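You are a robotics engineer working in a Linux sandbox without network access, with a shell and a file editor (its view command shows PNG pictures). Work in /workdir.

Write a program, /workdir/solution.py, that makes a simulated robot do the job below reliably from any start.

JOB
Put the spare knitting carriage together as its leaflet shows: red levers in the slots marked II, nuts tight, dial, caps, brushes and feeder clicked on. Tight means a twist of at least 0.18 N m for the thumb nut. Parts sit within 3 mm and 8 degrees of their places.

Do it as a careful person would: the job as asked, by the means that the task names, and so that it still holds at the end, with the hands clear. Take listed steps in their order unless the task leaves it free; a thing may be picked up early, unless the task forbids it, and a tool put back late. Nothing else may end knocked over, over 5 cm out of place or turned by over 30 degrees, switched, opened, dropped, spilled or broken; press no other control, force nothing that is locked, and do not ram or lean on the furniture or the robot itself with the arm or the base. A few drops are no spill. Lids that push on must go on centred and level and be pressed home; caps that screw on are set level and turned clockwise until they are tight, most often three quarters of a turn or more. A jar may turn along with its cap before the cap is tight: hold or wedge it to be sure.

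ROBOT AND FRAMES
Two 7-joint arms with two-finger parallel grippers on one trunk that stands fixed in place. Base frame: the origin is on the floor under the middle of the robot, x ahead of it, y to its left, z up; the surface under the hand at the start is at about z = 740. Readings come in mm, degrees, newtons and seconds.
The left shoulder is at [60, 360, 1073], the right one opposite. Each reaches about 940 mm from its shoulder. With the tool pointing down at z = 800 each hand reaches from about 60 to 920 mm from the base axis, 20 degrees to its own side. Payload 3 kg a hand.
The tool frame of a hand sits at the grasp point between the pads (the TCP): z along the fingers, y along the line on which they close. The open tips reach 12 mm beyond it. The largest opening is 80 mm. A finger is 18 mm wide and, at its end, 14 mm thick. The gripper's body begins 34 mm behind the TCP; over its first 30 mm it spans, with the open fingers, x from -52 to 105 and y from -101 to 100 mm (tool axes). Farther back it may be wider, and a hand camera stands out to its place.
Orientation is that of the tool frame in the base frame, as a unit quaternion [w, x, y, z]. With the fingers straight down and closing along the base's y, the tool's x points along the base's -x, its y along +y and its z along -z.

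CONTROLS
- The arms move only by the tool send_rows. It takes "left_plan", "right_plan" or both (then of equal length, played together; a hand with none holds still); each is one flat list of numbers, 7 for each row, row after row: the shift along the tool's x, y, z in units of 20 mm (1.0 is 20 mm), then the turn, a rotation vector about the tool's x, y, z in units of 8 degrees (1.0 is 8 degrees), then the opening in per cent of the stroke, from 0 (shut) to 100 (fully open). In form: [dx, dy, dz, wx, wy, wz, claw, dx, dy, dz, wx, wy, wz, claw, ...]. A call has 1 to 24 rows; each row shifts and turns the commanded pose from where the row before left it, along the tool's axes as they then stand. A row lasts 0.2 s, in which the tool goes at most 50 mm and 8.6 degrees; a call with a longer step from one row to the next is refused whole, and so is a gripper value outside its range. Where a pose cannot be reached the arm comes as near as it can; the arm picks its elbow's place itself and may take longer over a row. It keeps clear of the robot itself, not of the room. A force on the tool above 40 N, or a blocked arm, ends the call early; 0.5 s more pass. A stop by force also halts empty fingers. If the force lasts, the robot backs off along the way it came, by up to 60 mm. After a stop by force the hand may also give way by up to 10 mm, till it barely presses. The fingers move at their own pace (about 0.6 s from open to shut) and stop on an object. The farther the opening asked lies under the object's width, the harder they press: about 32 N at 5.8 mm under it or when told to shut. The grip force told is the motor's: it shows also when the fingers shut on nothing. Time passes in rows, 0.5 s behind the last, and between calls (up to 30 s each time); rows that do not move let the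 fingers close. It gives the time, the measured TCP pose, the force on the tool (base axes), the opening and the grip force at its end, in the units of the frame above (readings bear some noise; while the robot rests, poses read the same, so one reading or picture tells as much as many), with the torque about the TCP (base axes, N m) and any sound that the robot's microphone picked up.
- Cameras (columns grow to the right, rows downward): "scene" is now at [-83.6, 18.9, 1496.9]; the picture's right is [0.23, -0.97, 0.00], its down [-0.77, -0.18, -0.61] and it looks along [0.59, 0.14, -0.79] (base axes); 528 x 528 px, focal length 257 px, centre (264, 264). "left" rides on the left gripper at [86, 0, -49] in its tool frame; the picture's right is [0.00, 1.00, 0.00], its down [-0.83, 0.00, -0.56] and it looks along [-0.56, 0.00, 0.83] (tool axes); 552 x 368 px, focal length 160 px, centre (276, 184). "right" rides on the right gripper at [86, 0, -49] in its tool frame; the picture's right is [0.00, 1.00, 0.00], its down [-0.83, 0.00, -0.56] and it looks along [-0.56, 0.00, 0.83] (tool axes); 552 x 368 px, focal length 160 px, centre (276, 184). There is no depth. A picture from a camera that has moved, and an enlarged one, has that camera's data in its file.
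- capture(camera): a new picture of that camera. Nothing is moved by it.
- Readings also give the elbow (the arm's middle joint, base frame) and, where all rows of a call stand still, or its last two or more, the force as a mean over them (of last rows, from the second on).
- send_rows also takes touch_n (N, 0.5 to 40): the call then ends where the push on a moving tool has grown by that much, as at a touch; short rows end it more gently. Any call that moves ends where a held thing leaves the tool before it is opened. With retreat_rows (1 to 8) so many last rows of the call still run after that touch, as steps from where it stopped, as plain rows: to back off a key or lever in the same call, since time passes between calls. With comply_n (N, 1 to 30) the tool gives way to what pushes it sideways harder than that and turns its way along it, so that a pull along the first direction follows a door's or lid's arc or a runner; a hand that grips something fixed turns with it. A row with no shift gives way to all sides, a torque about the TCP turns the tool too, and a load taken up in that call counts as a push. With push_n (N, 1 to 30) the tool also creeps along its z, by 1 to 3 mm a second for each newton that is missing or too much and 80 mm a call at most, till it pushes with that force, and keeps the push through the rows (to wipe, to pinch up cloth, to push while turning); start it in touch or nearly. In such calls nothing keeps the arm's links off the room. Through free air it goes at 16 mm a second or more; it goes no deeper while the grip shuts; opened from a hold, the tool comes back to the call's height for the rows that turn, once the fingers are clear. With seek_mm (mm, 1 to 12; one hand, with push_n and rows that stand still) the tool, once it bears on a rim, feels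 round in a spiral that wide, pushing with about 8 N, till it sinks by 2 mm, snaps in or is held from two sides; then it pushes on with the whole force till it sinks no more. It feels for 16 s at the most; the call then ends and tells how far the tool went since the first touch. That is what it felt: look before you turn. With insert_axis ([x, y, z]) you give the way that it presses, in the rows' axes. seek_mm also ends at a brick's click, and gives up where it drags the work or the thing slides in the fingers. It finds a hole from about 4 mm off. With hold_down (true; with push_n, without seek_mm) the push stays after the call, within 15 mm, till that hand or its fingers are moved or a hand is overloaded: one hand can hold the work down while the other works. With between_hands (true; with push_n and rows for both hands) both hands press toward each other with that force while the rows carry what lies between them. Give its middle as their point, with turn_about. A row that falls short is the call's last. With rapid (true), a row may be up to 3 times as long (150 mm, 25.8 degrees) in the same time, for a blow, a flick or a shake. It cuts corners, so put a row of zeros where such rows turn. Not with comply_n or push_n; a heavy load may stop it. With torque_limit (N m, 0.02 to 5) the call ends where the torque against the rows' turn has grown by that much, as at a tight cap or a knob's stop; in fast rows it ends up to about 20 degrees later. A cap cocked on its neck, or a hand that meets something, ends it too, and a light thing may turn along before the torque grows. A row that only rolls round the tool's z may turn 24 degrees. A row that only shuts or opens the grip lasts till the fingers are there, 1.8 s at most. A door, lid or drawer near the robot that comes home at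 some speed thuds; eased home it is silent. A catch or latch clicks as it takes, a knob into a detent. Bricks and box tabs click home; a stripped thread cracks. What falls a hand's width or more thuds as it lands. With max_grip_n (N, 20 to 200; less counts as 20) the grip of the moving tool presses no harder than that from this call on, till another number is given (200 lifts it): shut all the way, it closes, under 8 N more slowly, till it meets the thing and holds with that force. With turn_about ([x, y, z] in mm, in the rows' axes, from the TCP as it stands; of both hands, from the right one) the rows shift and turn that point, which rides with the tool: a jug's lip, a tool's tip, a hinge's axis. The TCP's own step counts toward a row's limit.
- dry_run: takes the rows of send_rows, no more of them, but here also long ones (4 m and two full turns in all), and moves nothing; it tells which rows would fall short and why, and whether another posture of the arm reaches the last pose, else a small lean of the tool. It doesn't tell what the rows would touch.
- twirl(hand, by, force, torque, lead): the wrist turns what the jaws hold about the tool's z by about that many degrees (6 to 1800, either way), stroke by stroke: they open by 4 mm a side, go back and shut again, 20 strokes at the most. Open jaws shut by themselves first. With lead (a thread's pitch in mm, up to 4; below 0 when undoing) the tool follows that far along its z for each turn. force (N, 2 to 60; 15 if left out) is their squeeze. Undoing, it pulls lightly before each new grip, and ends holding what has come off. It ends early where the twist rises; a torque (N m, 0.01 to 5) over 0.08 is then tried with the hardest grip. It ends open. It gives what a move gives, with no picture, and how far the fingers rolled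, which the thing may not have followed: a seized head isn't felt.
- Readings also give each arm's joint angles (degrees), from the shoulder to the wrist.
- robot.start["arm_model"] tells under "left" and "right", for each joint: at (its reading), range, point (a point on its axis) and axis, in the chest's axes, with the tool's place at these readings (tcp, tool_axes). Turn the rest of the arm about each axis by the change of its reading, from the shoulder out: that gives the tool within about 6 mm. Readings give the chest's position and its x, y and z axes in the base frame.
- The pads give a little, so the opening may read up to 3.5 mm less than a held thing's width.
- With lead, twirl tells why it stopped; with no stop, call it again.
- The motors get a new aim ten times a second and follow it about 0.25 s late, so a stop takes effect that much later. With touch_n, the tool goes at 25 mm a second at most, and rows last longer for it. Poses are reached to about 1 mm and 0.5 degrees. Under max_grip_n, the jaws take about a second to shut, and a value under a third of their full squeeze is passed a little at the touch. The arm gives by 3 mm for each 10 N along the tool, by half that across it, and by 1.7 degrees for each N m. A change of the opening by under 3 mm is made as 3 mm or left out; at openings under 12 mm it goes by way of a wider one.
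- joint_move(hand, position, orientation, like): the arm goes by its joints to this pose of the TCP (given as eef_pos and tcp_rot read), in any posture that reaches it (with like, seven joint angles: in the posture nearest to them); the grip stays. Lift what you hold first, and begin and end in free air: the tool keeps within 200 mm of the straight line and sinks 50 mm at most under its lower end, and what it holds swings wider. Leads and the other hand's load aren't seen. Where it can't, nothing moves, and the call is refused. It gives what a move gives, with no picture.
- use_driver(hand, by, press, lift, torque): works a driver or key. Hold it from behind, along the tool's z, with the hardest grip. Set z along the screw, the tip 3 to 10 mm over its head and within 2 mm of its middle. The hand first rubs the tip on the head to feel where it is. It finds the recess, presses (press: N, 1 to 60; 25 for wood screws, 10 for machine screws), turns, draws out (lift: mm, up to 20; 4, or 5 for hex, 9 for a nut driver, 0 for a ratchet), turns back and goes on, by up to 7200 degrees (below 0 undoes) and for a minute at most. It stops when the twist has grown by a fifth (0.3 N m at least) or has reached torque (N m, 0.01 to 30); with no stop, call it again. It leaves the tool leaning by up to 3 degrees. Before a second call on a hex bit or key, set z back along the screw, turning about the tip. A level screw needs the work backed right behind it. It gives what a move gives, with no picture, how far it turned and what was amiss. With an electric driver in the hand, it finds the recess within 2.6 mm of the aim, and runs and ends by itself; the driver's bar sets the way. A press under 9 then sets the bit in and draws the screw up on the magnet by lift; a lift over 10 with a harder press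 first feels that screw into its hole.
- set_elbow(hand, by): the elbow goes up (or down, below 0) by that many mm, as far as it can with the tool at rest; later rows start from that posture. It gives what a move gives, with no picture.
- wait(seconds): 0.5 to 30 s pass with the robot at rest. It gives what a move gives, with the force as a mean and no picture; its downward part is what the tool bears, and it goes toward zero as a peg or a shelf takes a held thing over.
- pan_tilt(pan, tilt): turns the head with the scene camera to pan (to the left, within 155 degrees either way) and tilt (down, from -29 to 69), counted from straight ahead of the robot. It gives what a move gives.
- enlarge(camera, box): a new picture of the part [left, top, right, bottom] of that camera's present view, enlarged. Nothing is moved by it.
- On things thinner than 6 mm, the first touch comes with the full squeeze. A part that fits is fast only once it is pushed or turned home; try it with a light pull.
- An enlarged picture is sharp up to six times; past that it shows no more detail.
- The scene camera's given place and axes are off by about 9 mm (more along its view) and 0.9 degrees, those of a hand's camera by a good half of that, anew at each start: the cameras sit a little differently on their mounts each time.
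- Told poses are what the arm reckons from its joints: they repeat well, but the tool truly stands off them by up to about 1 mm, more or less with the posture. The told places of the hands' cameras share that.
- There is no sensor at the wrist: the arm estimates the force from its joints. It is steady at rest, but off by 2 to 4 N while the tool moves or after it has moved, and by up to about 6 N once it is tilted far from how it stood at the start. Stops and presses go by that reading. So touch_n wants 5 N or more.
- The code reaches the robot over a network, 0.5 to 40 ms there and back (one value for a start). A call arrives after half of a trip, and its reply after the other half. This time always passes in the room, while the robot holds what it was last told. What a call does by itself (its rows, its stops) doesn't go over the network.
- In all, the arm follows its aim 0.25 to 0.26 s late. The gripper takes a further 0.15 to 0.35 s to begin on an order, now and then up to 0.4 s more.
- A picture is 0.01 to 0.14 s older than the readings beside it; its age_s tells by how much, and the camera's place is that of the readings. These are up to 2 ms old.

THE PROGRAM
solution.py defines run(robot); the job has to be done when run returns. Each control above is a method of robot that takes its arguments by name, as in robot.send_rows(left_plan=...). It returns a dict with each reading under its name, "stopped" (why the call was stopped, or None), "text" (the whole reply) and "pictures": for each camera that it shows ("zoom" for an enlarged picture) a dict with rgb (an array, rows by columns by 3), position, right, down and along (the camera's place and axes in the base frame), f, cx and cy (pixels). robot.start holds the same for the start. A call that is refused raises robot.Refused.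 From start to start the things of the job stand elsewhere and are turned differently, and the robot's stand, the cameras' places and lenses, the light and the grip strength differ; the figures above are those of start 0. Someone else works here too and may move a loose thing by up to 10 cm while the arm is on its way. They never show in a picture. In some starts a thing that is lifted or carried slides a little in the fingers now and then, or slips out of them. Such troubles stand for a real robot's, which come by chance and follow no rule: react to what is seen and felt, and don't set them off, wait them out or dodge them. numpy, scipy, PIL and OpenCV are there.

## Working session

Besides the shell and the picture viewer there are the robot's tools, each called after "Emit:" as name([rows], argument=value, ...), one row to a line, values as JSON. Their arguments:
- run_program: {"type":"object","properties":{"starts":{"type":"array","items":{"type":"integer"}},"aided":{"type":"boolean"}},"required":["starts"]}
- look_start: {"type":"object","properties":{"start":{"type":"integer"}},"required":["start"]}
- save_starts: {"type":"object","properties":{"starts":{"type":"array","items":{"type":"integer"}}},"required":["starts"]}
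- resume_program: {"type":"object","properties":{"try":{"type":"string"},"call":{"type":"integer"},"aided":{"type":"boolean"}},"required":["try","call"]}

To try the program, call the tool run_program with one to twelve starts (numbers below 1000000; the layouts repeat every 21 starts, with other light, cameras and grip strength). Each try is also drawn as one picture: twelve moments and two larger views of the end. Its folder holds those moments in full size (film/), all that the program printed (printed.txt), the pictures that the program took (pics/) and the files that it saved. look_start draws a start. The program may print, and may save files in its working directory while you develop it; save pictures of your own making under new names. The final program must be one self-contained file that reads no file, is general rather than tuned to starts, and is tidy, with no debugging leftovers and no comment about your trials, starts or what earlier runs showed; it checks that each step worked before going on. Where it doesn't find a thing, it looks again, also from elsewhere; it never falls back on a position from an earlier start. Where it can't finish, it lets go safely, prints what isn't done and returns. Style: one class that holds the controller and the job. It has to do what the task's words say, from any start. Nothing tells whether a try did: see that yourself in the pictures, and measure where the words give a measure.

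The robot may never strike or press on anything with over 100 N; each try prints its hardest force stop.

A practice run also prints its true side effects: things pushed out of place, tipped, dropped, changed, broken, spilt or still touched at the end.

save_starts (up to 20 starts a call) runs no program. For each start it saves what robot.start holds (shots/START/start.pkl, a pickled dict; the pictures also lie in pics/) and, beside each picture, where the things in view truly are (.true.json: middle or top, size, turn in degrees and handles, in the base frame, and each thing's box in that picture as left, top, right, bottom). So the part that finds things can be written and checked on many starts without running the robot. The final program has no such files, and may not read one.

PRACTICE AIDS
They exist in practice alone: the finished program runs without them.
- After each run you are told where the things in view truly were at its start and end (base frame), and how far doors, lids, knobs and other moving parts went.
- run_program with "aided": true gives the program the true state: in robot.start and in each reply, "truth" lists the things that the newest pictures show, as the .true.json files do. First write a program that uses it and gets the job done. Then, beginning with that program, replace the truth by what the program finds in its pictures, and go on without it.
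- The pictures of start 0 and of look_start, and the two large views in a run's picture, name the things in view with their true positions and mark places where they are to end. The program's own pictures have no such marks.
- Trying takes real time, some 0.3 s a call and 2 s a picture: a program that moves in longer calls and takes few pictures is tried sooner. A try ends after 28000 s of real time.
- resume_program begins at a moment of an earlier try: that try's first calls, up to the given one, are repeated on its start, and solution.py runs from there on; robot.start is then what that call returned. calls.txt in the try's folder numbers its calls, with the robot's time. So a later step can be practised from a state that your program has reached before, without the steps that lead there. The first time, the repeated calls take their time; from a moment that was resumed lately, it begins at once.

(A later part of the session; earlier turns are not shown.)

```bash
cd /workdir && cat src/c_things.py src/d_job.py
```

```text
# ---------------------------------------------------------------- the kit (each part: origin on its underside)

def trapezoid(x0, half0, x1, half1, y=0.0):
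    return np.array([[x0, y - half0], [x1, y - half1], [x1, y + half1], [x0, y + half0]], float)


def turned_part(radius, z0, z1, chamfer, x=0.0, y=0.0, **style):
    return lathe([(radius, z0), (radius, z1 - chamfer), (radius - chamfer, z1)], x, y, creases=False, **style)


def base_shape():
    """The carriage's base plate: origin at the foot of the centre post, x to the rear, y to the left."""
    def pocket(inner, wall):
        return rim(inner, wall, 0, 3.9, 1.1, 1.3, creases=False, polarity=1)

    shapes = [mark(rect(-36, 84, -125.7, 125.7), 0), mark(rect(-94, -36, -60, 60), -1), turned_part(4, 0, 41, 1),
              pocket(trapezoid(40.4, 10.3, 67.7, 29.2), 2.95)]
    for side in (1, -1):
        ends = sorted((65.4 * side, 110.6 * side))
        shapes += [pocket(trapezoid(-20.55, 19.9, 8.65, 9.45, 36 * side), 2.95), pocket(rect(-15.1, -2.9, *ends), 2),
                   pocket(rect(-0.1, 12.1, *ends), 2), pocket(rect(52.4, 67.6, *ends), 2.9),
                   turned_part(4, 0, 41, 1, 36, 68 * side), turned_part(3, 0, 14.5, 1, -71, 43 * side)]
    return join(*shapes)


def lever_shape(width):
    half = width / 2
    return join(block(rect(-half, half, -22, 22), 0, 5.6, 0.6), block(rect(-half, half, 9, 21), 5.6, 32, 1.2))


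def cover_shape():
    return join(prism(rect(-36, 84, -90, 90), 20.5, 23.3), prism(rect(-36, -33, -90, 90), 0, 20.5),
                prism(rect(81, 84, -90, 90), 0, 20.5), block(rect(30, 44, -24, 24), 23.3, 38, 2),
                rim(rect(59.4, 78.6, -9.6, 9.6), 2.5, 23.3, 27), mark(trapezoid(-34, 3.9, -27.3, 0.1), 23.3),
                *[mark(circle(4.7, x, y), 23.3) for x, y in ((0, 0), (36, 68), (36, -68))])


def handle_shape():
    shapes = [moved(lathe([(8.8, -31), (8.8, 31)], sides=24, creases=False), pose((0, 0, 43.6), (-90, 0, 0)))]
    for side in (1, -1):
        shapes += [prism(rect(-12, 12, *sorted((34 * side, 80 * side))), 0, 7.3), mark(circle(4.8, 0, 68 * side), 7.3),
                   lathe([(5.2, 7.3), (5.2, 32)], 0, 42 * side, creases=False)]
    return join(*shapes)


def sinker_shape():
    half = np.array([[6, 60], [-15.3, 101.2], [-32, 98.8], [-40.8, 88]])
    plain = dict(creases=False)
    return join(prism(np.concatenate([half, half[::-1] * [1, -1]]), 0, 2, **plain),
                prism(rect(1, 15, -60, 60), 0, 2, **plain), prism(rect(13, 15, -60, 60), 2, 14, **plain),
                *[mark(circle(3.7, 0, y), 2) for y in (43, -43)],
                *[turned_part(2.9, 2, 12.5, 0.8, x, y) for x, y in ((-24, 81), (-26, 0), (-24, -81))])


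def grip(x, y, tips, yaw, width, low=None):
    """A way to hold a part: where, how high the fingertips stay, the hand's yaw, and the width between the pads."""
    return [dict(at=(x, y, tips), yaw=yaw + turn, width=width, low=low or tips) for turn in (0, 180)]


def points_on(shape, gap=5.0):
    """Points along all of a shape's edges."""
    points = np.concatenate([np.linspace(a, b, int(np.linalg.norm(b - a) / gap) + 2) for a, b in zip(shape['a'], shape['b'])])
    return points[np.unique(np.round(points / 2), axis=0, return_index=True)[1]]


def kind(shape, colour, grips, spin=360):
    """A kind of part. It looks the same when turned by spin degrees."""
    return dict(shape=shape, colour=colour, grips=grips, spin=spin, size=np.ptp(shape['a'], axis=0).max(),
                middle=(shape['a'].min(0) + shape['a'].max(0)) / 2, cloud=points_on(shape))


ROUND = 15
KINDS = {
    'stitch cam': kind(block(trapezoid(-14, 19, 14, 9), 0, 15, 0.65), 'orange', grip(0, 0, 6, 90, 28, 2)),
    'raising cam': kind(block(trapezoid(-13, 28, 13, 10), 0, 15, 0.5), 'yellow', grip(0, 0, 6, 90, 26, 2)),
    'hold lever': kind(lever_shape(11), 'red', grip(0, 15, 17, 0, 12) + grip(0, 15, 17, 90, 11)),
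    'slip lever': kind(lever_shape(14), 'teal', grip(0, 15, 17, 0, 12) + grip(0, 15, 17, 90, 14)),
    'cover': kind(cover_shape(), 'pale', grip(37, 0, 25, 0, 48) + grip(37, 0, 28.5, 90, 14)),
    'tripper': kind(join(block(rect(-9, 9, -9, 9), 0, 18, 0.6),
                         prism(trapezoid(9, 4.8, 25, 1.5), 9.1, 14.9, creases=False)), 'blue', grip(0, 0, 6, 0, 18, 2)),
    'ring': kind(join(turned_part(26, 0, 8, 0.9), mark(circle(4.5), 8)), 'teal', grip(0, 0, 1.8, 0, 52)[:1], ROUND),
    'dial': kind(turned_part(22, 0, 17, 1.3), 'pale', grip(0, 0, 3, 0, 44)[:1], ROUND),
    'handle': kind(handle_shape(), 'pale', grip(0, 0, 34.6, 90, 17.6)[:1], 180),
    'cap': kind(turned_part(9, 0, 16, 1.35, polarity=1), 'black', grip(0, 0, 3, 0, 18)[:1], ROUND),
    'sinker plate': kind(sinker_shape(), 'pale', grip(-26, 0, 3.2, 0, 5.8)),
    'nut': kind(join(lathe([(8.05, 0), (8.05, 6.85)], creases=False), turned_part(13, 6.85, 20, 1),
                     mark(circle(3.3), 20)), 'pale', grip(0, 0, 13.5, 0, 26, 5)[:1], ROUND),
    'feeder': kind(join(turned_part(10, 0, 18, 1.15), lathe([(4.46, 18), (8.1, 27)]), mark(circle(2.8), 27)),
                   'green', grip(0, 0, 4, 0, 20)[:1], ROUND),
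    'brush': kind(join(lathe([(16, 1.3), (16, 4)], creases=False), turned_part(8, 4, 19, 1.25)), 'pale',
                  grip(0, 0, 6, 0, 16)[:1], ROUND),
}
BASE = base_shape()
BASE_HEIGHT = 22.0
LEAFLET = moved(prism(rect(0, 296, -214, 214), -1, 0, creases=False), pose(turn=(0, -62, 0)))
# What the hands keep clear of: the base on its board, and the leaflet with the box behind it and the wall.
BOARD = prism(rect(-106, 96, -138, 138), -BASE_HEIGHT, -1)
BASE_BULK = join(BASE, BOARD, prism(rect(-22, 70, -114, 114), 0, 4), prism(rect(-48, 97, -139, 139), -BASE_HEIGHT, 0),
                 prism(rect(0, 28, -168, 168), -BASE_HEIGHT, -12))
LEAFLET_BULK = join(*[prism(rect(x, 200, -216, 216), 0, (x + 3) * np.tan(np.radians(62))) for x in range(-2, 140, 3)],
                    prism(rect(195, 400, -1000, 1000), 0, 900))


def footprint(thing):
    return cv2.convexHull(apply(thing['pose'], KINDS[thing['kind']]['cloud'])[:, :2].astype(np.float32))


def overlap(one, other):
    """Whether two things, as they were seen, would take up the same place."""
    return cv2.intersectConvexConvex(footprint(one), footprint(other))[0] > 60


def step(name, on, x, y, z, yaw, entry, how='lay'):
    """A step of the leaflet: the part, its place on the base or on an earlier part, and the way from first touch."""
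    return dict(kind=name, on=on, place=flat(x, y, z, yaw), entry=entry, how=how)


STEPS = [
    step('stitch cam', 'base', -6, 36, 0, 0, 4), step('stitch cam', 'base', -6, -36, 0, 0, 4),
    step('raising cam', 'base', 54, 0, 0, 180, 4),
    step('hold lever', 'base', -9, 88, 0, 0, 4), step('hold lever', 'base', -9, -88, 0, 180, 4),
    step('slip lever', 'base', 60, 88, 0, 0, 4), step('slip lever', 'base', 60, -88, 0, 180, 4),
    step('cover', 'base', 0, 0, 0, 0, 21),
    step('tripper', 'cover', 69, 0, 23.3, 0, 4), step('ring', 'base', 0, 0, 23.3, 0, 18),
    step('dial', 'base', 0, 0, 31.3, 0, 10, 'click'),
    step('handle', 'base', 36, 0, 23.3, 0, 18),
    step('cap', 'base', 36, 68, 30.6, 0, 11, 'click'), step('cap', 'base', 36, -68, 30.6, 0, 11, 'click'),
    step('sinker plate', 'base', -71, 0, -1, 0, 16),
    step('nut', 'base', -71, 43, 1, 0, 14, 'screw'), step('nut', 'base', -71, -43, 1, 0, 14, 'screw'),
    step('feeder', 'sinker plate', -26, 0, 2, 0, 11, 'click'),
    step('brush', 'sinker plate', -24, 81, 2, 0, 11, 'click'), step('brush', 'sinker plate', -24, -81, 2, 0, 11, 'click'),
]


# ---------------------------------------------------------------- the robot's hands

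HANDS = ('left', 'right')
DOWN = np.diag([-1.0, 1.0, -1.0, 1.0])


def hand_pose(position, yaw, pitch=0.0):
    """Fingers down; at yaw 0 they close along y and the camera is on the near side. Pitch raises the camera."""
    return pose(position, (0, 0, yaw)) @ pose(turn=(0, pitch, 0)) @ DOWN


def hand_pieces(opening):
    """The gripper in its tool frame, as stacks of (outline, z); the camera's own housing comes last."""
    pieces = []
    for side in (1, -1):
        def section(half_x, inner, outer, z):
            return rect(-half_x, half_x, *sorted((side * (opening / 2 + inner), side * (opening / 2 + outer)))), z
        pieces += [[section(9, 0, 15, -6.5), section(9, 0, 15, 12)],
                   [section(10.5, 7, 26, -22), section(9, 9, 16, -6.5)],
                   [section(11, 7, 26, -35), section(10.5, 7, 26, -22)]]
    return pieces + [[(rect(-24, 24, -101, 101), -55), (rect(-15, 15, -101, 101), -34.5)],
                     [(rect(-31, 31, -101, 101), -115), (rect(-24, 24, -101, 101), -55)],
                     [(rect(-54, -24, -17, 17), -88), (rect(-54, -24, -17, 17), -48)],
                     [(circle(95, sides=12), -200), (circle(95, sides=12), -118)],
                     [(rect(24, 112, -17, 17), -115), (rect(72, 112, -17, 17), -48)]]


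@functools.cache
def hand_shape(opening):
    """What of the gripper can hide things from its camera."""
    return join(*[loft([ring(*level) for level in piece]) for piece in hand_pieces(opening)[:7]])


@functools.cache
def hand_cloud(opening):
    """Points all over the gripper, closest on the fingers."""
    points = []
    for (top, z0), (bottom, z1) in hand_pieces(opening):
        gap = 3.0 if z1 > -30 else 7.0 if z1 > -100 else 20.0
        low = ring(bottom, z1)
        outlines = [ring(top, z0) * t + low * (1 - t) for t in np.linspace(0, 1, int((z1 - z0) / gap) + 2)]
        outlines += [low.mean(0) * t + low * (1 - t) for t in np.linspace(0, 1, int(np.ptp(bottom, 0).min() / gap) + 2)]
        for outline in outlines:
            for a, b in zip(outline, np.roll(outline, -1, 0)):
                points.append(np.linspace(a, b, int(np.linalg.norm(b - a) / gap) + 1, endpoint=False))
    return np.concatenate(points)


def shoulder(hand):
    return np.array([60.0, 360.0 if hand == 'left' else -360.0, 1073.0])


def spare_reach(hand, T):
    """By how many mm the arm could still stretch with its tool at T."""
    way = T[:3, 3] - shoulder(hand)
    along = way @ T[:3, 2]
    return 719.4 - np.hypot(along - 207, np.sqrt(max(way @ way - along ** 2, 0)) - 88)


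def wrist_roll(hand, T):
    """The hand's roll, counted from the middle of the wrist's range, and its lean as a level rotation vector."""
    x, y, z, w = Rotation.from_matrix((T @ DOWN)[:3, :3]).as_quat()
    yaw = np.degrees(2 * np.arctan2(z, w))
    return wrap(yaw - middle_yaw(hand, T[:3, 3])), turn_of(T @ DOWN @ flat(0, 0, 0, -yaw))


def middle_yaw(hand, position):
    way = position - shoulder(hand)
    return np.degrees(np.arctan2(way[1], way[0])) + (-45 if hand == 'left' else 45)


RELEASE = 8.0       # by how much the fingers open to let a fitted part go


@functools.cache
def holds(name, fetching):
    """The tool's poses in a part's frame, each with the width held, the opening beforehand, and a cost.

    A part that is only fetched may be held low, with the hand leaning far and not square to its faces.
    """
    out = []
    for way in KINDS[name]['grips']:
        x, y, tips = way['at']
        skews = (0, 15, -15) if fetching and KINDS[name]['spin'] != ROUND else (0,)
        for pitch, skew in itertools.product((0, 15, -15, 30, -28, 38, 45) if fetching else (0, 8, -8, 16, -16), skews):
            T = hand_pose((0, 0, 0), way['yaw'] + skew, pitch)
            pad, lowest = apply(T, (0, 0, 3)), apply(T, [(-9, 0, 12), (9, 0, 12)])[:, 2].min()
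            height = way['low'] if fetching else tips
            out.append((pose((x - pad[0], y - pad[1], height - lowest)) @ T, way['width'],
                        way['width'] + 14 + 0.4 * abs(skew), (0.3 if fetching else 0.9) * abs(pitch) + 0.6 * abs(skew)))
    return out


# ---------------------------------------------------------------- the controller and the job

MAP_CORNER, MAP_SIZE = np.array([0.0, -900.0]), (1300, 1900)
OVERVIEW = {'left': (390, 400, 1170), 'right': (390, -230, 1170)}
PARKED = {'left': (420, 560, 1120), 'right': (420, -520, 1120)}


class Trouble(Exception):
    """A step did not go as it should."""


class Dropped(Trouble):
    """The fingers have lost what they held."""


class Job:
    def __init__(self, robot):
        self.robot = robot
        self.now = robot.start
        self.claw = {hand: self.now[hand + '_gripper_width'] for hand in HANDS}
        self.aim = {hand: self.tcp(hand) for hand in HANDS}
        self.lens = {hand: make_view(robot.start['pictures'][hand], hand) for hand in HANDS}
        self.told_mount = {hand: inv(self.tcp(hand)) @ self.lens[hand]['told'] for hand in HANDS}
        self.mount = {hand: np.eye(4) for hand in HANDS}      # how each camera truly sits, against its told pose
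        self.pictures_taken = {hand: 1 for hand in HANDS}
        self.wood = {hand: None for hand in HANDS}
        self.table = 740.0
        self.base = self.leaflet = None
        self.loose, self.fitted = [], []

    # ------------------------------------------------------------ moving

    def tcp(self, hand):
        w, x, y, z = self.now[hand + '_tcp_rot']
        return pose(self.now[hand + '_eef_pos'], Rotation.from_quat([x, y, z, w]).as_rotvec(degrees=True))

    def width(self, hand):
        return self.now[hand + '_gripper_width']

    def rows(self, hand, path, pace, turn=8.0):
        """Rows that take the tool through the poses, at most pace mm and turn degrees in each."""
        rows, at = [], self.aim[hand]
        for goal in path:
            start, change = at, inv(at) @ goal
            count = int(max(distance(at, goal) / pace, np.linalg.norm(turn_of(change)) / turn)) + 1
            for k in range(1, count + 1):
                after = between(start, goal, k / count)
                change, at = inv(at) @ after, after
                rows.append([*change[:3, 3] / 20, *turn_of(change) / 8, self.claw[hand] / 0.8])
        return rows

    def still(self, hand, count):
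        return [[0, 0, 0, 0, 0, 0, self.claw[hand] / 0.8]] * count

    def send(self, hand, rows, **options):
        """Plays the rows and tells why they were stopped, if they were."""
        for k in range(0, len(rows), 24):
            self.now = self.robot.send_rows(**{hand + '_plan': np.ravel(rows[k:k + 24]).tolist()}, **options)
            if self.now['stopped'] or 'push_n' in options:
                self.aim[hand] = self.tcp(hand)
                if 'left the tool' in (self.now['stopped'] or ''):
                    raise Dropped('a part slipped out of the fingers')
                break
            for row in np.array(rows[k:k + 24]):
                self.aim[hand] = self.aim[hand] @ pose(20 * row[:3], 8 * row[3:6])
        return self.now['stopped']

    def move(self, hand, path, pace=40.0, **options):
        return self.send(hand, self.rows(hand, path, pace) + self.still(hand, 1), **options)

    def set_claw(self, hand, opening):
        self.claw[hand] = float(np.clip(opening, 0, 80))
        self.send(hand, self.still(hand, 3))

    def heights(self, without=(), things=None):
        """Height maps of all that stands on the table: with a small and with a generous margin round things."""
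        if things is None:
            things = [thing for thing in self.loose + self.fitted if not any(thing is other for other in without)]
        solids = [s for thing in things for s in moved(KINDS[thing['kind']]['shape'], thing['pose'])['solids']]
        solids += moved(BASE_BULK, self.base)['solids'] + moved(LEAFLET_BULK, self.leaflet)['solids']
        grid = np.full(MAP_SIZE, self.table, np.float32)
        for corners in sorted((solid['corners'] for solid in solids), key=lambda c: c[:, 2].max()):
            outline = cv2.convexHull(np.round((corners[:, :2] - MAP_CORNER)[:, ::-1]).astype(np.int32))
            cv2.fillConvexPoly(grid, outline, float(corners[:, 2].max()))
        return [cv2.dilate(grid, cv2.getStructuringElement(cv2.MORPH_ELLIPSE, (size, size))) for size in (3, 15)]

    @staticmethod
    def headroom(grid, T, cloud):
        """How far the points, given in the frame T, could sink before one meets something."""
        points = apply(T, cloud)
        cells = np.clip(np.round(points[:, :2] - MAP_CORNER).astype(int), 0, np.subtract(MAP_SIZE, 1))
        return float((points[:, 2] - grid[cells[:, 0], cells[:, 1]]).min())

    def route(self, hand, goal, grid, cloud, bend):
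        """Poses from here to the goal, bent toward the robot, each as high as the things below require."""
        start = self.aim[hand]
        (roll0, lean0), (roll1, lean1) = wrist_roll(hand, start), wrist_roll(hand, goal)
        count = int(max(distance(start, goal) + 2 * bend, 3 * abs(roll1 - roll0),
                        3 * np.linalg.norm(lean1 - lean0)) / 10) + 2
        path = []
        for share in np.linspace(0, 1, count):
            position = start[:3, 3] + share * (goal[:3, 3] - start[:3, 3]) - (bend * np.sin(np.pi * share), 0, 0)
            yaw = middle_yaw(hand, position) + roll0 + share * (roll1 - roll0)
            T = pose(position, lean0 + share * (lean1 - lean0)) @ flat(0, 0, 0, yaw) @ DOWN
            for _ in range(2):
                short = min(12, spare_reach(hand, start), spare_reach(hand, goal)) - spare_reach(hand, T)
                T[:2, 3] -= max(short, 0) * unit((position - shoulder(hand))[:2])
            path.append(T)
        needed = np.array([T[2, 3] + max(0, 10 - self.headroom(grid, T, cloud)) for T in path])
        apart = np.abs(np.subtract.outer(np.arange(count), np.arange(count)))
        needed = (needed - 8.0 * np.maximum(apart - 1, 0)).max(1)
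        needed = np.minimum(np.maximum.accumulate(needed), np.maximum.accumulate(needed[::-1])[::-1])
        return [lifted(T, z - T[2, 3]) for T, z in zip(path, needed)]

    def travel(self, hand, goal, load=None):
        """Goes to a pose in free air, over whatever is in the way, with the load (a thing) in the fingers."""
        cloud = hand_cloud(round(max(self.width(hand), self.claw[hand])))
        if load:
            cloud = np.concatenate([cloud, apply(load['held'], KINDS[load['kind']]['cloud'])])
        grid = self.heights([load])[1]
        routes = [self.route(hand, goal, grid, cloud, bend) for bend in (0, 60, 130)]
        path = min(routes, key=lambda path: max(T[2, 3] for T in path) + 0.6 * len(path))
        stride = 2 if load else 4
        stopped = self.move(hand, path[:-1:stride] + [path[-1], goal], 25 if load else 48)
        if stopped or distance(self.tcp(hand), goal) > 6:
            raise Trouble(f'the {hand} hand did not arrive ({stopped})')
        self.aim[hand] = between(self.aim[hand], self.tcp(hand), 0.3)

    def use(self, hand):
        """Takes the other hand out of this one's way."""
        other = HANDS[hand == 'left']
        parked = hand_pose(PARKED[other], 0)
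        if distance(self.tcp(other), parked) > 30:
            self.travel(other, parked)

    def fits(self, hand, T, opening, grids, room=1.0):
        """What speaks against having the hand at T, as a cost; infinite if it cannot be there."""
        reach, roll = spare_reach(hand, T), abs(wrist_roll(hand, T)[0])
        cloud = hand_cloud(round(opening))
        if reach < 1.5 or roll > 156 or self.headroom(grids[0], T, cloud) < room:
            return np.inf
        cramped = self.headroom(grids[1], T, cloud) < room
        return 8 * cramped + 0.3 * max(0, 25 - reach) + 0.02 * roll + 0.1 * max(0, roll - 130)

    # ------------------------------------------------------------ looking

    def camera(self, view):
        return view['told'] @ self.mount[view['hand']] @ view['turn']

    def photograph(self, hand, points, margin=0.0):
        """A picture by this hand's camera, enlarged to the points (base frame) and a margin round them."""
        lens, eye = self.lens[hand], self.told_mount[hand] @ self.mount[hand]
        seen = apply(inv(self.tcp(hand) @ eye), points)
        uv, pad = project(lens, seen), margin * lens['f'] / np.maximum(seen[:, 2:], 30)
        full = np.array(lens['rgb'].shape[1::-1])
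        low, high = np.clip((uv - pad).min(0), 0, full), np.clip((uv + pad).max(0), 0, full)
        half = full / 2 * np.clip(((high - low) / full).max(), 1 / 6, 1)
        middle = np.clip((low + high) / 2, half, full - half)
        box = np.round([*middle - half, *middle + half]).astype(int).tolist()
        view = make_view(self.robot.enlarge(camera=hand, box=box)['pictures']['zoom'], hand, self.wood[hand])
        view['screens'] = moved(hand_shape(round(self.width(hand))), inv(eye))['solids']
        if self.pictures_taken[hand] < 12:
            self.pictures_taken[hand] += 1
            self.told_mount[hand] = between(self.told_mount[hand], inv(self.tcp(hand)) @ view['told'],
                                            1 / self.pictures_taken[hand])
        view['tcp'] = view['told'] @ inv(self.told_mount[hand])
        self.aim[hand] = between(self.aim[hand], view['tcp'], 0.5)
        return view

    def overview(self, hand):
        """The table below and ahead of a hand that is held high, as one picture from above."""
        y = self.tcp(hand)[1, 3]
        views = [self.photograph(hand, ring(rect(*xs, *ys), self.table))
                 for xs in ((260, 600), (550, 1000)) for ys in ((y - 360, y + 30), (y - 30, y + 360))]
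        if self.wood[hand] is None:
            self.wood[hand] = views[0]['wood'] = wood_of([view['rgb'] for view in views])
        return seen_from_above(views, ((240, 1040), (round(y) - 420, round(y) + 420)), self.table)

    def find_fixture(self, views, shape, colour, places, yaws):
        """The best score and pose of a large thing in pictures from above."""
        found = [(score, T, view) for view in views for score, T in
                 search_shape(view, self.camera(view), shape, colour, places, 4, [flat(0, 0, 0, yaw) for yaw in yaws])]
        if not found:
            return 0.0, None
        score, T, view = max(found, key=lambda f: f[0])
        return score, self.refine([view], shape, T, (4, 4, 0.5, 0.05, 0.05, 2), (4, 2.5, 1.5))[0]

    def find_leaflet(self, views):
        places = grid_within(110, 4) + apply(self.base, (170, 0, -BASE_HEIGHT))
        T = self.find_fixture(views, LEAFLET, 'pale', places, yaw_of(self.base) + np.arange(-12, 13, 1.5))[1]
        self.leaflet = self.base @ flat(115, 0, -BASE_HEIGHT) if T is None else T

    def refine(self, views, shape, T, sigma, reaches, count=250):
        """A shape's pose, fitted to the pictures from a guess, and the share of its edges that they confirm."""
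        cameras = [inv(self.camera(view)) for view in views]
        change, shares = fit_edges(views, shape, lambda x: [C @ nudged(T, x) for C in cameras], sigma, reaches, count)
        return nudged(T, change), float(np.mean(shares))

    def calibrate(self, hand):
        """Learns how a hand's camera sits on its mount, from views of the base; the left hand also places the base."""
        self.use(hand)
        grids, views, poses = self.heights(), [], []
        corners = apply(self.base, ring(rect(-94, 84, -126, 126), 0))
        facing = middle_yaw(hand, self.base[:3, 3]) + (45 if hand == 'left' else -45)
        side = -1 if hand == 'left' else 1
        for yaw, pitch in ((-60 * side, 10), (0, -15), (0, 15), (70 * side, 0), (130 * side, 15)):
            attitude = hand_pose((0, 0, 0), facing + yaw, pitch)
            eye = attitude @ self.told_mount[hand]
            T = pose(self.base[:3, 3] - 210 * unit(eye[:3, 2] + (0, 0, -0.7)) - eye[:3, 3]) @ attitude
            T[:2, 3] -= max(0, 25 - spare_reach(hand, T)) * 1.1 * unit((T[:3, 3] - shoulder(hand))[:2])
            if self.fits(hand, T, 80, grids, 15) == np.inf or T[2, 3] < self.table + 110:
                continue
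            self.travel(hand, T)
            view = self.photograph(hand, corners, 10)
            found = search_shape(view, self.camera(view), BASE, None, grid_within(36, 2) + self.base[:3, 3], 2,
                                 [flat(0, 0, 0, yaw_of(self.base) + a) for a in (-1.5, 0, 1.5)])
            if found:
                T, share = self.refine([view], BASE, found[0][1], (4, 4, 5, 1, 1, 1.5), (3, 2, 1.2, 0.8), 500)
                if share > 0.6:
                    views.append(view)
                    poses.append(inv(self.camera(view)) @ T)
        if len(views) < 2:
            raise Trouble(f'the {hand} camera did not get a good view of the base')

        def unknowns(x):
            return pose(x[:3], x[3:6]), nudged(flat(*self.base[:2, 3], self.table + BASE_HEIGHT, yaw_of(self.base)), x[6:])

        def poses_of(x):
            mount, base = unknowns(x)
            return [inv(view['told'] @ mount) @ base for view in views]

        placed = (15, 15, 0.5, 0.05, 0.05, 2) if hand == 'left' else (0.6, 0.6, 0.5, 0.05, 0.05, 0.1)
        x, shares = fit_edges(views, BASE, poses_of, (6, 6, 6, 1, 1, 1, *placed), (1, 1, 0.8, 0.6), 500, poses)
        self.mount[hand], base = unknowns(x)
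        if hand == 'left':
            self.base, self.table = base, base[2, 3] - BASE_HEIGHT

    def candidates(self, view, name, centre, radius, step, most):
        """Where a picture seems to show such a part on the table, within a radius, as (score, pose)."""
        part, camera = KINDS[name], self.camera(view)
        places = grid_within(radius, step) + (*centre[:2], self.table)
        bulk = moved(LEAFLET, self.leaflet)['solids'] + moved(BOARD, self.base)['solids']
        places = places[~hidden(places + (0, 0, 15), camera[:3, 3], bulk, 1)]
        yaws = np.arange(0, part['spin'], 15 if part['size'] < 100 else 6)
        found = []
        for _, T in search_shape(view, camera, part['shape'], part['colour'], places, step,
                                 [flat(0, 0, 0, yaw) for yaw in yaws], most):
            lean = 3.0 if name == 'sinker plate' else 0.1
            T = self.refine([view], part['shape'], T, (4, 4, 0.5 + lean, lean, lean, 8), (step + 1, 2, 1.2), 120)[0]
            found.append((score_shifts(view, camera, part['shape'], T, np.zeros((1, 3)), 2,
                                       colour_mask(view, part['colour']))[0], T))
        return found

    def take_stock(self, views):
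        """Lists the loose parts that pictures from above show."""
        wanted = collections.Counter(step['kind'] for step in STEPS[len(self.fitted):])
        found = [(score, dict(kind=name, pose=T)) for view in views for name in wanted for score, T in
                 self.candidates(view, name, (620, view['told'][1, 3]), 560, 3 if KINDS[name]['size'] < 100 else 5,
                                 wanted[name] + 1)]
        self.loose = []
        for score, thing in sorted(found, key=lambda f: -f[0]):
            if wanted[thing['kind']] and score > 0.35 and not any(overlap(thing, other) for other in self.loose):
                wanted[thing['kind']] -= 1
                self.loose.append(thing)

    def survey(self):
        views = []
        for hand in HANDS:
            self.move(hand, [hand_pose(OVERVIEW[hand], 0, -7)], 48)
        for hand in HANDS:
            views.append(self.overview(hand))
        places = grid_within(330, 4) + (650, 150, self.table + BASE_HEIGHT)
        score, self.base = self.find_fixture(views, BASE, None, places, range(-12, 13, 3))
        if score < 0.55:
            raise Trouble('the carriage base was not found')
        self.find_leaflet(views)
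        for hand in HANDS:
            self.calibrate(hand)
        self.find_leaflet(views)
        self.take_stock(views)
```

```bash
cd /workdir && cat src/e_job.py src/z_dev.py dev/build.py dev/x_nut.py dev/replay.py dev/lib.py
```

```text
    # ------------------------------------------------------------ planning

    def best_turn(self, hand, name, T, hold, opening, grids):
        """The cost of the best way to have this hold on a part at T, and T turned to suit it."""
        turned = [T @ flat(0, 0, 0, yaw) for yaw in range(0, 360, KINDS[name]['spin'])]
        return min(((self.fits(hand, T @ hold, opening, grids), T) for T in turned), key=lambda option: option[0])

    def pick_ups(self, thing, grids, fetching):
        """All the ways to pick a thing up, cheapest first."""
        ways = []
        for hand, (hold, width, opening, cost) in itertools.product(HANDS, holds(thing['kind'], fetching)):
            more, T = self.best_turn(hand, thing['kind'], thing['pose'], hold, opening, grids)
            if more < np.inf:
                ways.append(dict(hand=hand, hold=hold, width=width, opening=opening, start=T, cost=cost + more))
        return sorted(ways, key=lambda way: way['cost'])

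    def plan_fitting(self, thing, goal, grids):
        """The best way to take a thing straight to its place, if there is one."""
        plans = []
        for way in self.pick_ups(thing, grids, False):
            if plans and way['cost'] > plans[0]['cost']:
                break
            cost, T = self.best_turn(way['hand'], thing['kind'], goal, way['hold'], way['width'] + RELEASE, grids)
            if cost < np.inf:
                plans.append(dict(way, goal=T, cost=way['cost'] + cost + 2 * (way['hand'] == 'right')))
                plans.sort(key=lambda plan: plan['cost'])
        return plans[0] if plans else None

    def free_spots(self, thing, grid):
        """Places near the robot with room for a thing, nearest to it first."""
        room = cv2.distanceTransform(np.uint8(grid <= self.table + 1), cv2.DIST_L2, 3)
        spots = [np.array([x, y]) for x in range(320, 640, 25) for y in range(-250, 560, 25)
                 if room[tuple(((x, y) - MAP_CORNER).astype(int))] > KINDS[thing['kind']]['size'] / 2 + 12]
        return sorted(spots, key=lambda spot: np.linalg.norm(spot - thing['pose'][:2, 3])
                      + 0.7 * np.linalg.norm(spot - self.base[:2, 3])
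                      - 2 * min(room[tuple((spot - MAP_CORNER).astype(int))], 70))

    def plan_fetching(self, thing, goal, grids):
        """A way to move a thing to a free spot from which it can be fitted, if there is one."""
        spots = self.free_spots(thing, grids[1])[:25]
        for way in self.pick_ups(thing, grids, True)[:8]:
            for spot, turn in itertools.product(spots, (0, 40, -40)):
                T = nudged(way['start'], (0, 0, 0, 0, 0, turn))
                T[:2, 3] += spot - apply(T, KINDS[thing['kind']]['middle'])[:2]
                T = flat(*T[:2, 3], self.table, yaw_of(T))
                if self.fits(way['hand'], T @ way['hold'], way['opening'], grids) < 8:
                    if goal is None or self.plan_fitting(dict(thing, pose=T), goal, grids):
                        return dict(way, goal=T)
        return None

    # ------------------------------------------------------------ picking up

    def close_look(self, hand, thing, margin):
        return self.photograph(hand, apply(thing['pose'], KINDS[thing['kind']]['cloud']), margin)

    def sight(self, view, thing, radius):
        """Looks for a thing near where it was, and notes its pose if it is there."""
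        part, T = KINDS[thing['kind']], thing['pose']
        span = 0 if part['spin'] == ROUND else 12 if part['size'] < 100 else 4
        attitudes = [nudged(T, (*-T[:3, 3], 0, 0, yaw)) for yaw in np.linspace(-span, span, 5 if span else 1)]
        found = search_shape(view, self.camera(view), part['shape'], part['colour'],
                             grid_within(radius, 1.5) + T[:3, 3], 1.5, attitudes)
        if not found:
            return False
        lean = 3.0 if thing['kind'] == 'sinker plate' else 0.1
        T, share = self.refine([view], part['shape'], found[0][1], (3, 3, 0.4 + lean, lean, lean, 6), (2.5, 1.5, 1, 0.6))
        note('sight', thing['kind'], 'score', found[0][0], 'share', share, 'moved', T[:3, 3] - thing['pose'][:3, 3], 'tilt', tilt_of(T))  #DEV
        if share > 0.45 and found[0][0] > 0.35:
            thing['pose'] = T
        return thing['pose'] is T

    def look_over(self, hand, point, radius, height, turn=0):
        """A picture of the table round a point, from as nearly above it as the hand can get."""
        facing = middle_yaw(hand, point) + (45 if hand == 'left' else -45) + turn
        T = hand_pose((*point[:2], self.table + height), facing) @ pose((-40, 0, 0))
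        grids = self.heights()
        for _ in range(40):
            if spare_reach(hand, T) > 15 and self.fits(hand, T, 80, grids, 15) < 8:
                break
            T[:2, 3] -= 10 * unit((T[:3, 3] - shoulder(hand))[:2])
        self.use(hand)
        self.claw[hand] = 80
        self.travel(hand, T)
        return self.photograph(hand, ring(circle(radius, *point[:2], 8), self.table))

    def search(self, hand, thing):
        """Finds a thing that is not where it was."""
        name, last = thing['kind'], thing['pose'][:3, 3]
        others = [other for other in self.loose if other is not thing]
        view = self.look_over(hand, last, 115 + KINDS[name]['size'] / 2, 190)
        found = [(score, T) for score, T in self.candidates(view, name, last, 125, 3, 4)
                 if not any(overlap(dict(thing, pose=T), other) for other in others)]
        score, T = max(found, key=lambda f: f[0], default=(0, None))
        note('search', name, [f[0] for f in found], None if T is None else T[:3, 3])  #DEV
        if score < 0.45:
            raise Trouble(f'the {name} was not found')
        thing['pose'] = T

    def grasp(self, thing, plan):
        """Closes the fingers on a thing and measures how it sits in them. False if it has to be planned anew."""
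        hand, shape = plan['hand'], KINDS[thing['kind']]['shape']
        thing['pose'] = plan['start']
        self.use(hand)
        self.claw[hand] = plan['opening']
        self.travel(hand, lifted(thing['pose'] @ plan['hold'], 55))
        above = self.close_look(hand, thing, 14)
        if not self.sight(above, thing, 12):
            self.search(hand, thing)
            return False
        at = thing['pose'] @ plan['hold']
        if self.fits(hand, at, plan['opening'], self.heights([thing]), 0.3) == np.inf:
            return False
        self.move(hand, [lifted(at, 28)], 15)
        if self.move(hand, [lifted(at, 20), lifted(at, 3)], 5, touch_n=9) or self.move(hand, [at], 2, touch_n=9):
            raise Trouble(f"the fingers met something beside the {thing['kind']}")
        note('at grasp', (inv(at) @ self.tcp(hand))[:3, 3], 'force', self.now[hand + '_contact_force'])  #DEV
        self.set_claw(hand, 0)
        note('closed', self.width(hand), 'of', plan['width'], 'force', self.now[hand + '_contact_force'], self.now[hand + '_grip_force'])  #DEV
        if not -4.5 < self.width(hand) - plan['width'] < 3.0 + plan['cost'] / 10:
            raise Trouble(f"the fingers did not close well on the {thing['kind']}")
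        view = self.close_look(hand, thing, 5)
        tcp, before, pivot = view['tcp'], thing['pose'], pose((0, 0, 5))
        expected = inv(tcp) @ before
        expected = pose((0, -(expected @ plan['hold'])[1, 3], 0)) @ expected

        def held(x):
            return inv(tcp) @ pose(x[:3]) @ tcp @ pivot @ pose(x[3:6], x[6:9]) @ inv(pivot) @ expected

        x, shares = fit_edges([above, view], shape,
                              lambda x: [inv(self.camera(above)) @ pose(x[:3]) @ before, inv(self.camera(view)) @ tcp @ held(x)],
                              (1, 1, 1, 0.5, 0.5, 0.2, 1, 1, 3), (2, 1.2, 0.8, 0.6))
        thing['held'] = held(x)
        thing['first'] = self.in_hand(view, thing)[0]
        note('held', x, shares, 'vs plan', (thing['held'] @ plan['hold'])[:3, 3], turn_of(thing['held'] @ plan['hold']))  #DEV
        return True

    def in_hand(self, view, thing):
        """The pose of a held thing in the tool's frame by this picture alone, and the share of its edges confirmed."""
        eye, pivot = inv(self.camera(view)) @ view['tcp'], pose((0, 0, 5))

        def held(x):
            return pivot @ pose(x[:3], x[3:]) @ inv(pivot) @ thing['held']

        x, shares = fit_edges([view], KINDS[thing['kind']]['shape'], lambda x: [eye @ held(x)],
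                              (1.5, 0.3, 2, 1, 4, 2), (3, 2, 1.2, 0.8, 0.6))
        return held(x), shares[0]

    def check_hold(self, hand, thing):
        """Looks at how the thing sits in the fingers now."""
        thing['pose'] = self.tcp(hand) @ thing['held']
        now, share = self.in_hand(self.close_look(hand, thing, 5), thing)
        slide = now @ inv(thing['first'])
        points = apply(thing['held'], KINDS[thing['kind']]['cloud'])
        most = np.linalg.norm(apply(slide, points) - points, axis=1).max()
        note('slide', slide[:3, 3], turn_of(slide), 'most', most, 'share', share, 'width', self.width(hand))  #DEV
        if most > 0.8:
            thing['held'], thing['first'] = slide @ thing['held'], now

    # ------------------------------------------------------------ putting down

    def let_go(self, hand, thing, opening):
        """Opens the fingers round a thing and takes them straight up."""
        thing['pose'] = self.tcp(hand) @ thing.pop('held')
        self.set_claw(hand, opening)
        self.move(hand, [lifted(self.aim[hand], 8)], 4)
        self.move(hand, [lifted(self.aim[hand], 50)], 20)

    def put_down(self, thing, plan):
        hand = plan['hand']
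        self.travel(hand, lifted(plan['goal'] @ inv(thing['held']), 14), thing)
        self.check_hold(hand, thing)
        seat = plan['goal'] @ inv(thing['held'])
        self.move(hand, [lifted(seat, 4), lifted(seat, -0.8)], 2, touch_n=7)
        note('put down', (inv(seat) @ self.tcp(hand))[:3, 3], self.now[hand + '_contact_force'], self.now['stopped'])  #DEV
        self.let_go(hand, thing, plan['opening'])
        thing['pose'] = plan['goal']

    def insert(self, thing, plan, step):
        hand, goal = plan['hand'], plan['goal']
        self.travel(hand, lifted(goal @ inv(thing['held']), step['entry'] + 14), thing)
        self.check_hold(hand, thing)
        seat = goal @ inv(thing['held'])

        def tell(what):  #DEV
            note(what, self.tcp(hand)[:3, 3] - seat[:3, 3], turn_of(inv(seat) @ self.tcp(hand)), 'F', self.now[hand + '_contact_force'], 'w', self.width(hand), self.now['stopped'], sounds(self.now))  #DEV

        self.move(hand, [lifted(seat, step['entry'] + 10), lifted(seat, step['entry'] + 4)], 4)
        tell('hover')  #DEV
        self.move(hand, [lifted(seat, step['entry'] + 1.5), lifted(seat, -1.5)], 2, touch_n=9)
        tell('down')  #DEV
        if step['how'] == 'click':
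            self.send(hand, self.still(hand, 10), push_n=28)
            tell('pushed')  #DEV
        elif step['how'] == 'screw':
            self.screw(hand, thing, seat)
        elif self.tcp(hand)[2, 3] - seat[2, 3] > 1.5:
            self.send(hand, self.still(hand, 10), push_n=10, seek_mm=4)
            tell('sought')  #DEV
        self.let_go(hand, thing, plan['width'] + RELEASE)
        thing['pose'] = goal
        T, share = self.refine([self.close_look(hand, thing, 8)], KINDS[thing['kind']]['shape'], goal,
                               (1, 1, 1.5, 1.5, 1.5, 2), (2.5, 1.5, 1, 0.6))
        note('seated', (inv(goal) @ T)[:3, 3], turn_of(inv(goal) @ T), 'share', share)  #DEV
        thing['pose'] = flat(*T[:2, 3], goal[2, 3], yaw_of(T)) if thing['kind'] in ('cover', 'sinker plate') else goal

    def screw(self, hand, thing, seat):
        raise SystemExit

    # ------------------------------------------------------------ the job

    def place_of(self, step):
        """Where a step's part belongs, in the robot's frame."""
        if step['on'] == 'base':
            return self.base @ step['place']
        return next(thing['pose'] for thing in self.fitted if thing['kind'] == step['on']) @ step['place']

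    def do_step(self, step):
        goal = self.place_of(step)
        for attempt in range(8):
            things = [thing for thing in self.loose if thing['kind'] == step['kind']]
            plans = [(self.plan_fitting(thing, goal, self.heights([thing])), thing) for thing in things]
            plan, thing = min(plans, key=lambda p: p[0]['cost'] if p[0] else np.inf)
            direct = plan is not None and plan['cost'] < 30
            if not direct:
                plan = self.plan_fetching(thing, goal, self.heights([thing]))
            note('STEP', len(self.fitted), step['kind'], 'direct' if direct else 'fetch', plan['hand'], 'cost', plan['cost'], 'from', thing['pose'][:2, 3], 'roll', wrist_roll(plan['hand'], plan['start'] @ plan['hold']), wrist_roll(plan['hand'], plan['goal'] @ plan['hold'])[0])  #DEV
            try:
                if not self.grasp(thing, plan):
                    continue
                if not direct:
                    self.put_down(thing, plan)
                    continue
                self.insert(thing, plan, step)
            except Dropped:
                note('DROPPED', self.tcp(plan['hand'])[:3, 3])  #DEV
                T = self.tcp(plan['hand']) @ thing.pop('held')
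                thing['pose'] = flat(*T[:2, 3], self.table, yaw_of(T))
                self.search(plan['hand'], thing)
                continue
            self.loose = [other for other in self.loose if other is not thing]
            self.fitted.append(thing)
            return
        raise Trouble('no way')

    def run(self):
        self.survey()
        note('base', self.base[:3, 3], yaw_of(self.base), 'leaflet', (inv(self.base) @ self.leaflet)[:3, 3], yaw_of(self.leaflet))  #DEV
        for hand in HANDS: note('mount', self.mount[hand][:3, 3], turn_of(self.mount[hand]))  #DEV
        note('stock', ' '.join(f"{t['kind']}({t['pose'][0, 3]:.0f},{t['pose'][1, 3]:.0f})" for t in self.loose))  #DEV
        self.assemble()

    def assemble(self):
        for step in STEPS[len(self.fitted):]:
            checkpoint(self)  #DEV
            self.do_step(step)


def run(robot):
    Job(robot).run()


# ================================================================ development only
import pickle, time, traceback
_STATE = dict(n=0, k=0, t=0.0, log=[], save=True)


def note(*items):
    def text(v):
        if isinstance(v, (float, np.floating)):
            return f'{v:.2f}'
        if isinstance(v, (np.ndarray, list, tuple)):
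            return '[' + ' '.join(text(u) for u in v) + ']'
        return str(v)
    print(f"{_STATE['n']:3d} {_STATE['t']:4.0f}s", *[text(v) for v in items], flush=True)


def sounds(reply):
    return ' | '.join(l for l in reply['text'].split('\n') if not l.startswith(('t:', 'left_', 'right_', 'chest', 'head', 'stopped', 'left joints', 'right joints')))[:200]


class Recorder:
    def __init__(self, robot):
        self._robot, self.start, self.Refused = robot, robot.start, robot.Refused
        self._file = open('log.pkl', 'wb') if _STATE['save'] else None
        self._dump(('start', {}, robot.start))

    def _dump(self, item):
        if self._file:
            name, args, reply = item
            if isinstance(reply, dict):
                reply = dict(reply, pictures={c: dict(p, rgb=cv2.imencode('.png', np.asarray(p['rgb'], np.uint8))[1]) for c, p in reply.get('pictures', {}).items()})
            pickle.dump((name, args, reply), self._file)
            self._file.flush()

    def __getattr__(self, name):
        def call(**args):
            _STATE['n'] += 1
            try:
                reply = getattr(self._robot, name)(**args)
            except self.Refused as e:
                self._dump((name, args, str(e)))
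                note('REFUSED', name, e)
                raise
            _STATE['t'] = reply.get('t', _STATE['t'])
            self._dump((name, args, reply))
            return reply
        return call


_fit_edges, _make_view = fit_edges, make_view


def make_view(*args, **kw):
    return dict(_make_view(*args, **kw), n=_STATE['n'])


def fit_edges(views, shape, poses_of, sigma, reaches, count=250, first=None):
    x, shares = _fit_edges(views, shape, poses_of, sigma, reaches, count, first)
    for view, T, share in zip(views, poses_of(x), shares):
        if 'overlay' not in view:
            view['overlay'] = np.clip(view['rgb'], 0, 255).astype(np.uint8)[..., ::-1].copy()
        im = view['overlay'] if view['rgb'].shape[0] > 400 else view['overlay'].copy()
        m = match_edges(view, shape, T, 0.6, count)
        for uv, found, s, scale in zip(m['uv'], m['found'], m['strength'], m['scale']):
            good = s > 0.012 and np.linalg.norm(uv - found) / scale < 2.2 * np.hypot(0.12, 0.4 / scale)
            cv2.circle(im, tuple(((uv - 0.5) * 8).astype(int).tolist()), 7, (0, 255, 0) if good else (255, 0, 255), -1, cv2.LINE_AA, 3)
        cv2.imwrite(f"{_STATE.get('dir', '.')}/f{view['n']:03d}.jpg", im, [cv2.IMWRITE_JPEG_QUALITY, 88])
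    return x, shares


def checkpoint(job):
    if _STATE['save']:
        state = {k: v for k, v in vars(job).items() if k != 'robot'}
        state['now'] = {k: v for k, v in job.now.items() if k not in ('pictures', 'arm_model')}
        state['lens'] = {h: dict(v, rgb=np.zeros(v['rgb'].shape[:2] + (0,))) for h, v in job.lens.items()}
        pickle.dump(state, open(f"state{_STATE['n']:03d}.pkl", 'wb'))


RESUME = None


def run(robot):
    t0 = time.time()
    if RESUME:
        job = Job.__new__(Job)
        vars(job).update(pickle.loads(bytes.fromhex(RESUME[1])), robot=Recorder(robot))
        _STATE['n'] = RESUME[0]
    else:
        job = Job(Recorder(robot))
    try:
        (job.assemble if RESUME else job.run)()
    except (Exception, SystemExit):
        note('EXCEPTION', traceback.format_exc()[-700:])
    note('END real', time.time() - t0, 'cpu', time.process_time())
    return job
import glob, sys, re
final = len(sys.argv) > 1 and sys.argv[1] == 'final'
src = ''.join(open(f).read() for f in sorted(glob.glob('/workdir/src/[a-y]_*.py')))
if final:
    src = ''.join(l for l in src.splitlines(True) if not l.rstrip().endswith('#DEV'))
    src = re.sub(r'\n\n\n(?=[ ])', '\n\n', src)
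else:
    src += open('/workdir/src/z_dev.py').read()
    for extra in sys.argv[2:]:
        if extra.endswith('.pkl'): src += f"\nRESUME = ({int(re.findall(r'state(\d+)', extra)[0])}, '{open(extra, 'rb').read().hex()}')\n"
        else: src += '\n\n' + open(extra).read()
compile(src, 'solution.py', 'exec')
open('/workdir/solution.py', 'w').write(src)
print(len(src.splitlines()), 'lines')
def _screw(self, hand, thing, seat):
    def tell(w):
        n=self.now; note(w,'dz',self.tcp(hand)[2,3]-seat[2,3],'yaw',yaw_of(self.tcp(hand)@DOWN),'F',n[hand+'_contact_force'],'Tz',n[hand+'_wrist_torque'][2],'w',self.width(hand),(n['stopped'] or '')[:150],sounds(n))
    self.send(hand,self.still(hand,5),push_n=5); tell('push')
    for k in range(3):
        self.send(hand,[[0,0,0,0,0,.5,0]]*4,push_n=5,torque_limit=.25); tell('roll')
    raise SystemExit
Job.screw=_screw
"""python3 dev/replay.py RUN [own]: plays a run's recorded replies to the present sources (or the run's own solution)."""
import sys, pickle, glob, os, numpy as np, cv2
np.set_printoptions(precision=2, suppress=True, linewidth=170)
def records(run):
    out=[]
    with open(f'{run}/log.pkl','rb') as f:
        while True:
            try: out.append(pickle.load(f))
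            except Exception: return out
def full(reply):
    return dict(reply,pictures={c:dict(p,rgb=cv2.imdecode(p['rgb'],1)) for c,p in reply.get('pictures',{}).items()})
class Fake:
    class Refused(Exception): pass
    def __init__(s,run,upto=10**9): s.r=records(run)[:upto+1]; s.k=0; s.start=full(s.r[0][2])
    def __getattr__(s,name):
        def call(**a):
            s.k+=1
            if s.k>=len(s.r): raise SystemExit('end of record')
            n,_,rep=s.r[s.k]
            if n!=name: raise SystemExit(f'diverged at {s.k}: {name} vs recorded {n}')
            if isinstance(rep,str): raise s.Refused(rep)
            return full(rep)
        return call
def load(run=None):
    G={}
    if run: exec(compile(open(f'{run}/solution.py').read(),f'{run}/solution.py','exec'),G)
    else:
        src=''.join(open(f).read() for f in sorted(glob.glob('/workdir/src/[a-z]_*.py'))); open('/tmp/allz.py','w').write(src); exec(compile(src,'/tmp/allz.py','exec'),G)
    os.makedirs('/tmp/rp',exist_ok=True); G['_STATE'].update(save=False,dir='/tmp/rp'); return G
if __name__=='__main__':
    run=sys.argv[1]; G=load(run if 'own' in sys.argv else None); G['run'](Fake(run))
import sys, json, glob, time, types, pickle
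import numpy as np, cv2
np.set_printoptions(precision=2, suppress=True, linewidth=170)
_src=''.join(open(_f).read() for _f in sorted(glob.glob('/workdir/src/[a-y]_*.py'))); open('/tmp/all.py','w').write(_src)
exec(compile(_src,'/tmp/all.py','exec'))
def note(*a): print(*a)
def pic(fn):
    j=json.load(open(fn+'.json')); j['rgb']=cv2.imread(fn+'.png')[...,::-1].copy(); return j
def truth(n):
    out=[]
    for f in glob.glob(f'/workdir/shots/{n}/pics/*.true.json'):
        for t in json.load(open(f))['things']:
            if not any(o['name']==t['name'] and np.linalg.norm(np.subtract(o['centre'],t['centre']))<3 for o in out): out.append(t)
    return out
def draw(im,view,shape,T,col=None,count=200,z=1):
    s=edge_samples(view,shape,T,count)
    for (u,v),sh in zip(s['uv'],s['shown']):
        if sh: cv2.circle(im,(int((u*z-.5)*8),int((v*z-.5)*8)),5,col or (0,255,0),-1,cv2.LINE_AA,3)
    return im
def img(view,z=1): return cv2.resize(np.clip(view['rgb'],0,255).astype(np.uint8),None,fx=z,fy=z)
def label(im,t,p=(3,12),col=(255,0,255)): cv2.putText(im,t,(int(p[0]),int(p[1])),0,.42,col,1,cv2.LINE_AA); return im
def sheet(ims,cols,fn='/tmp/m.png',scale=1):
    h=max(i.shape[0] for i in ims); w=max(i.shape[1] for i in ims); M=np.zeros((h*((len(ims)+cols-1)//cols),w*cols,3),np.uint8)
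    for k,i in enumerate(ims): M[k//cols*h:k//cols*h+i.shape[0],k%cols*w:k%cols*w+i.shape[1]]=i
    if scale!=1: M=cv2.resize(M,None,fx=scale,fy=scale,interpolation=cv2.INTER_AREA)
    cv2.imwrite(fn,M[...,::-1])
```

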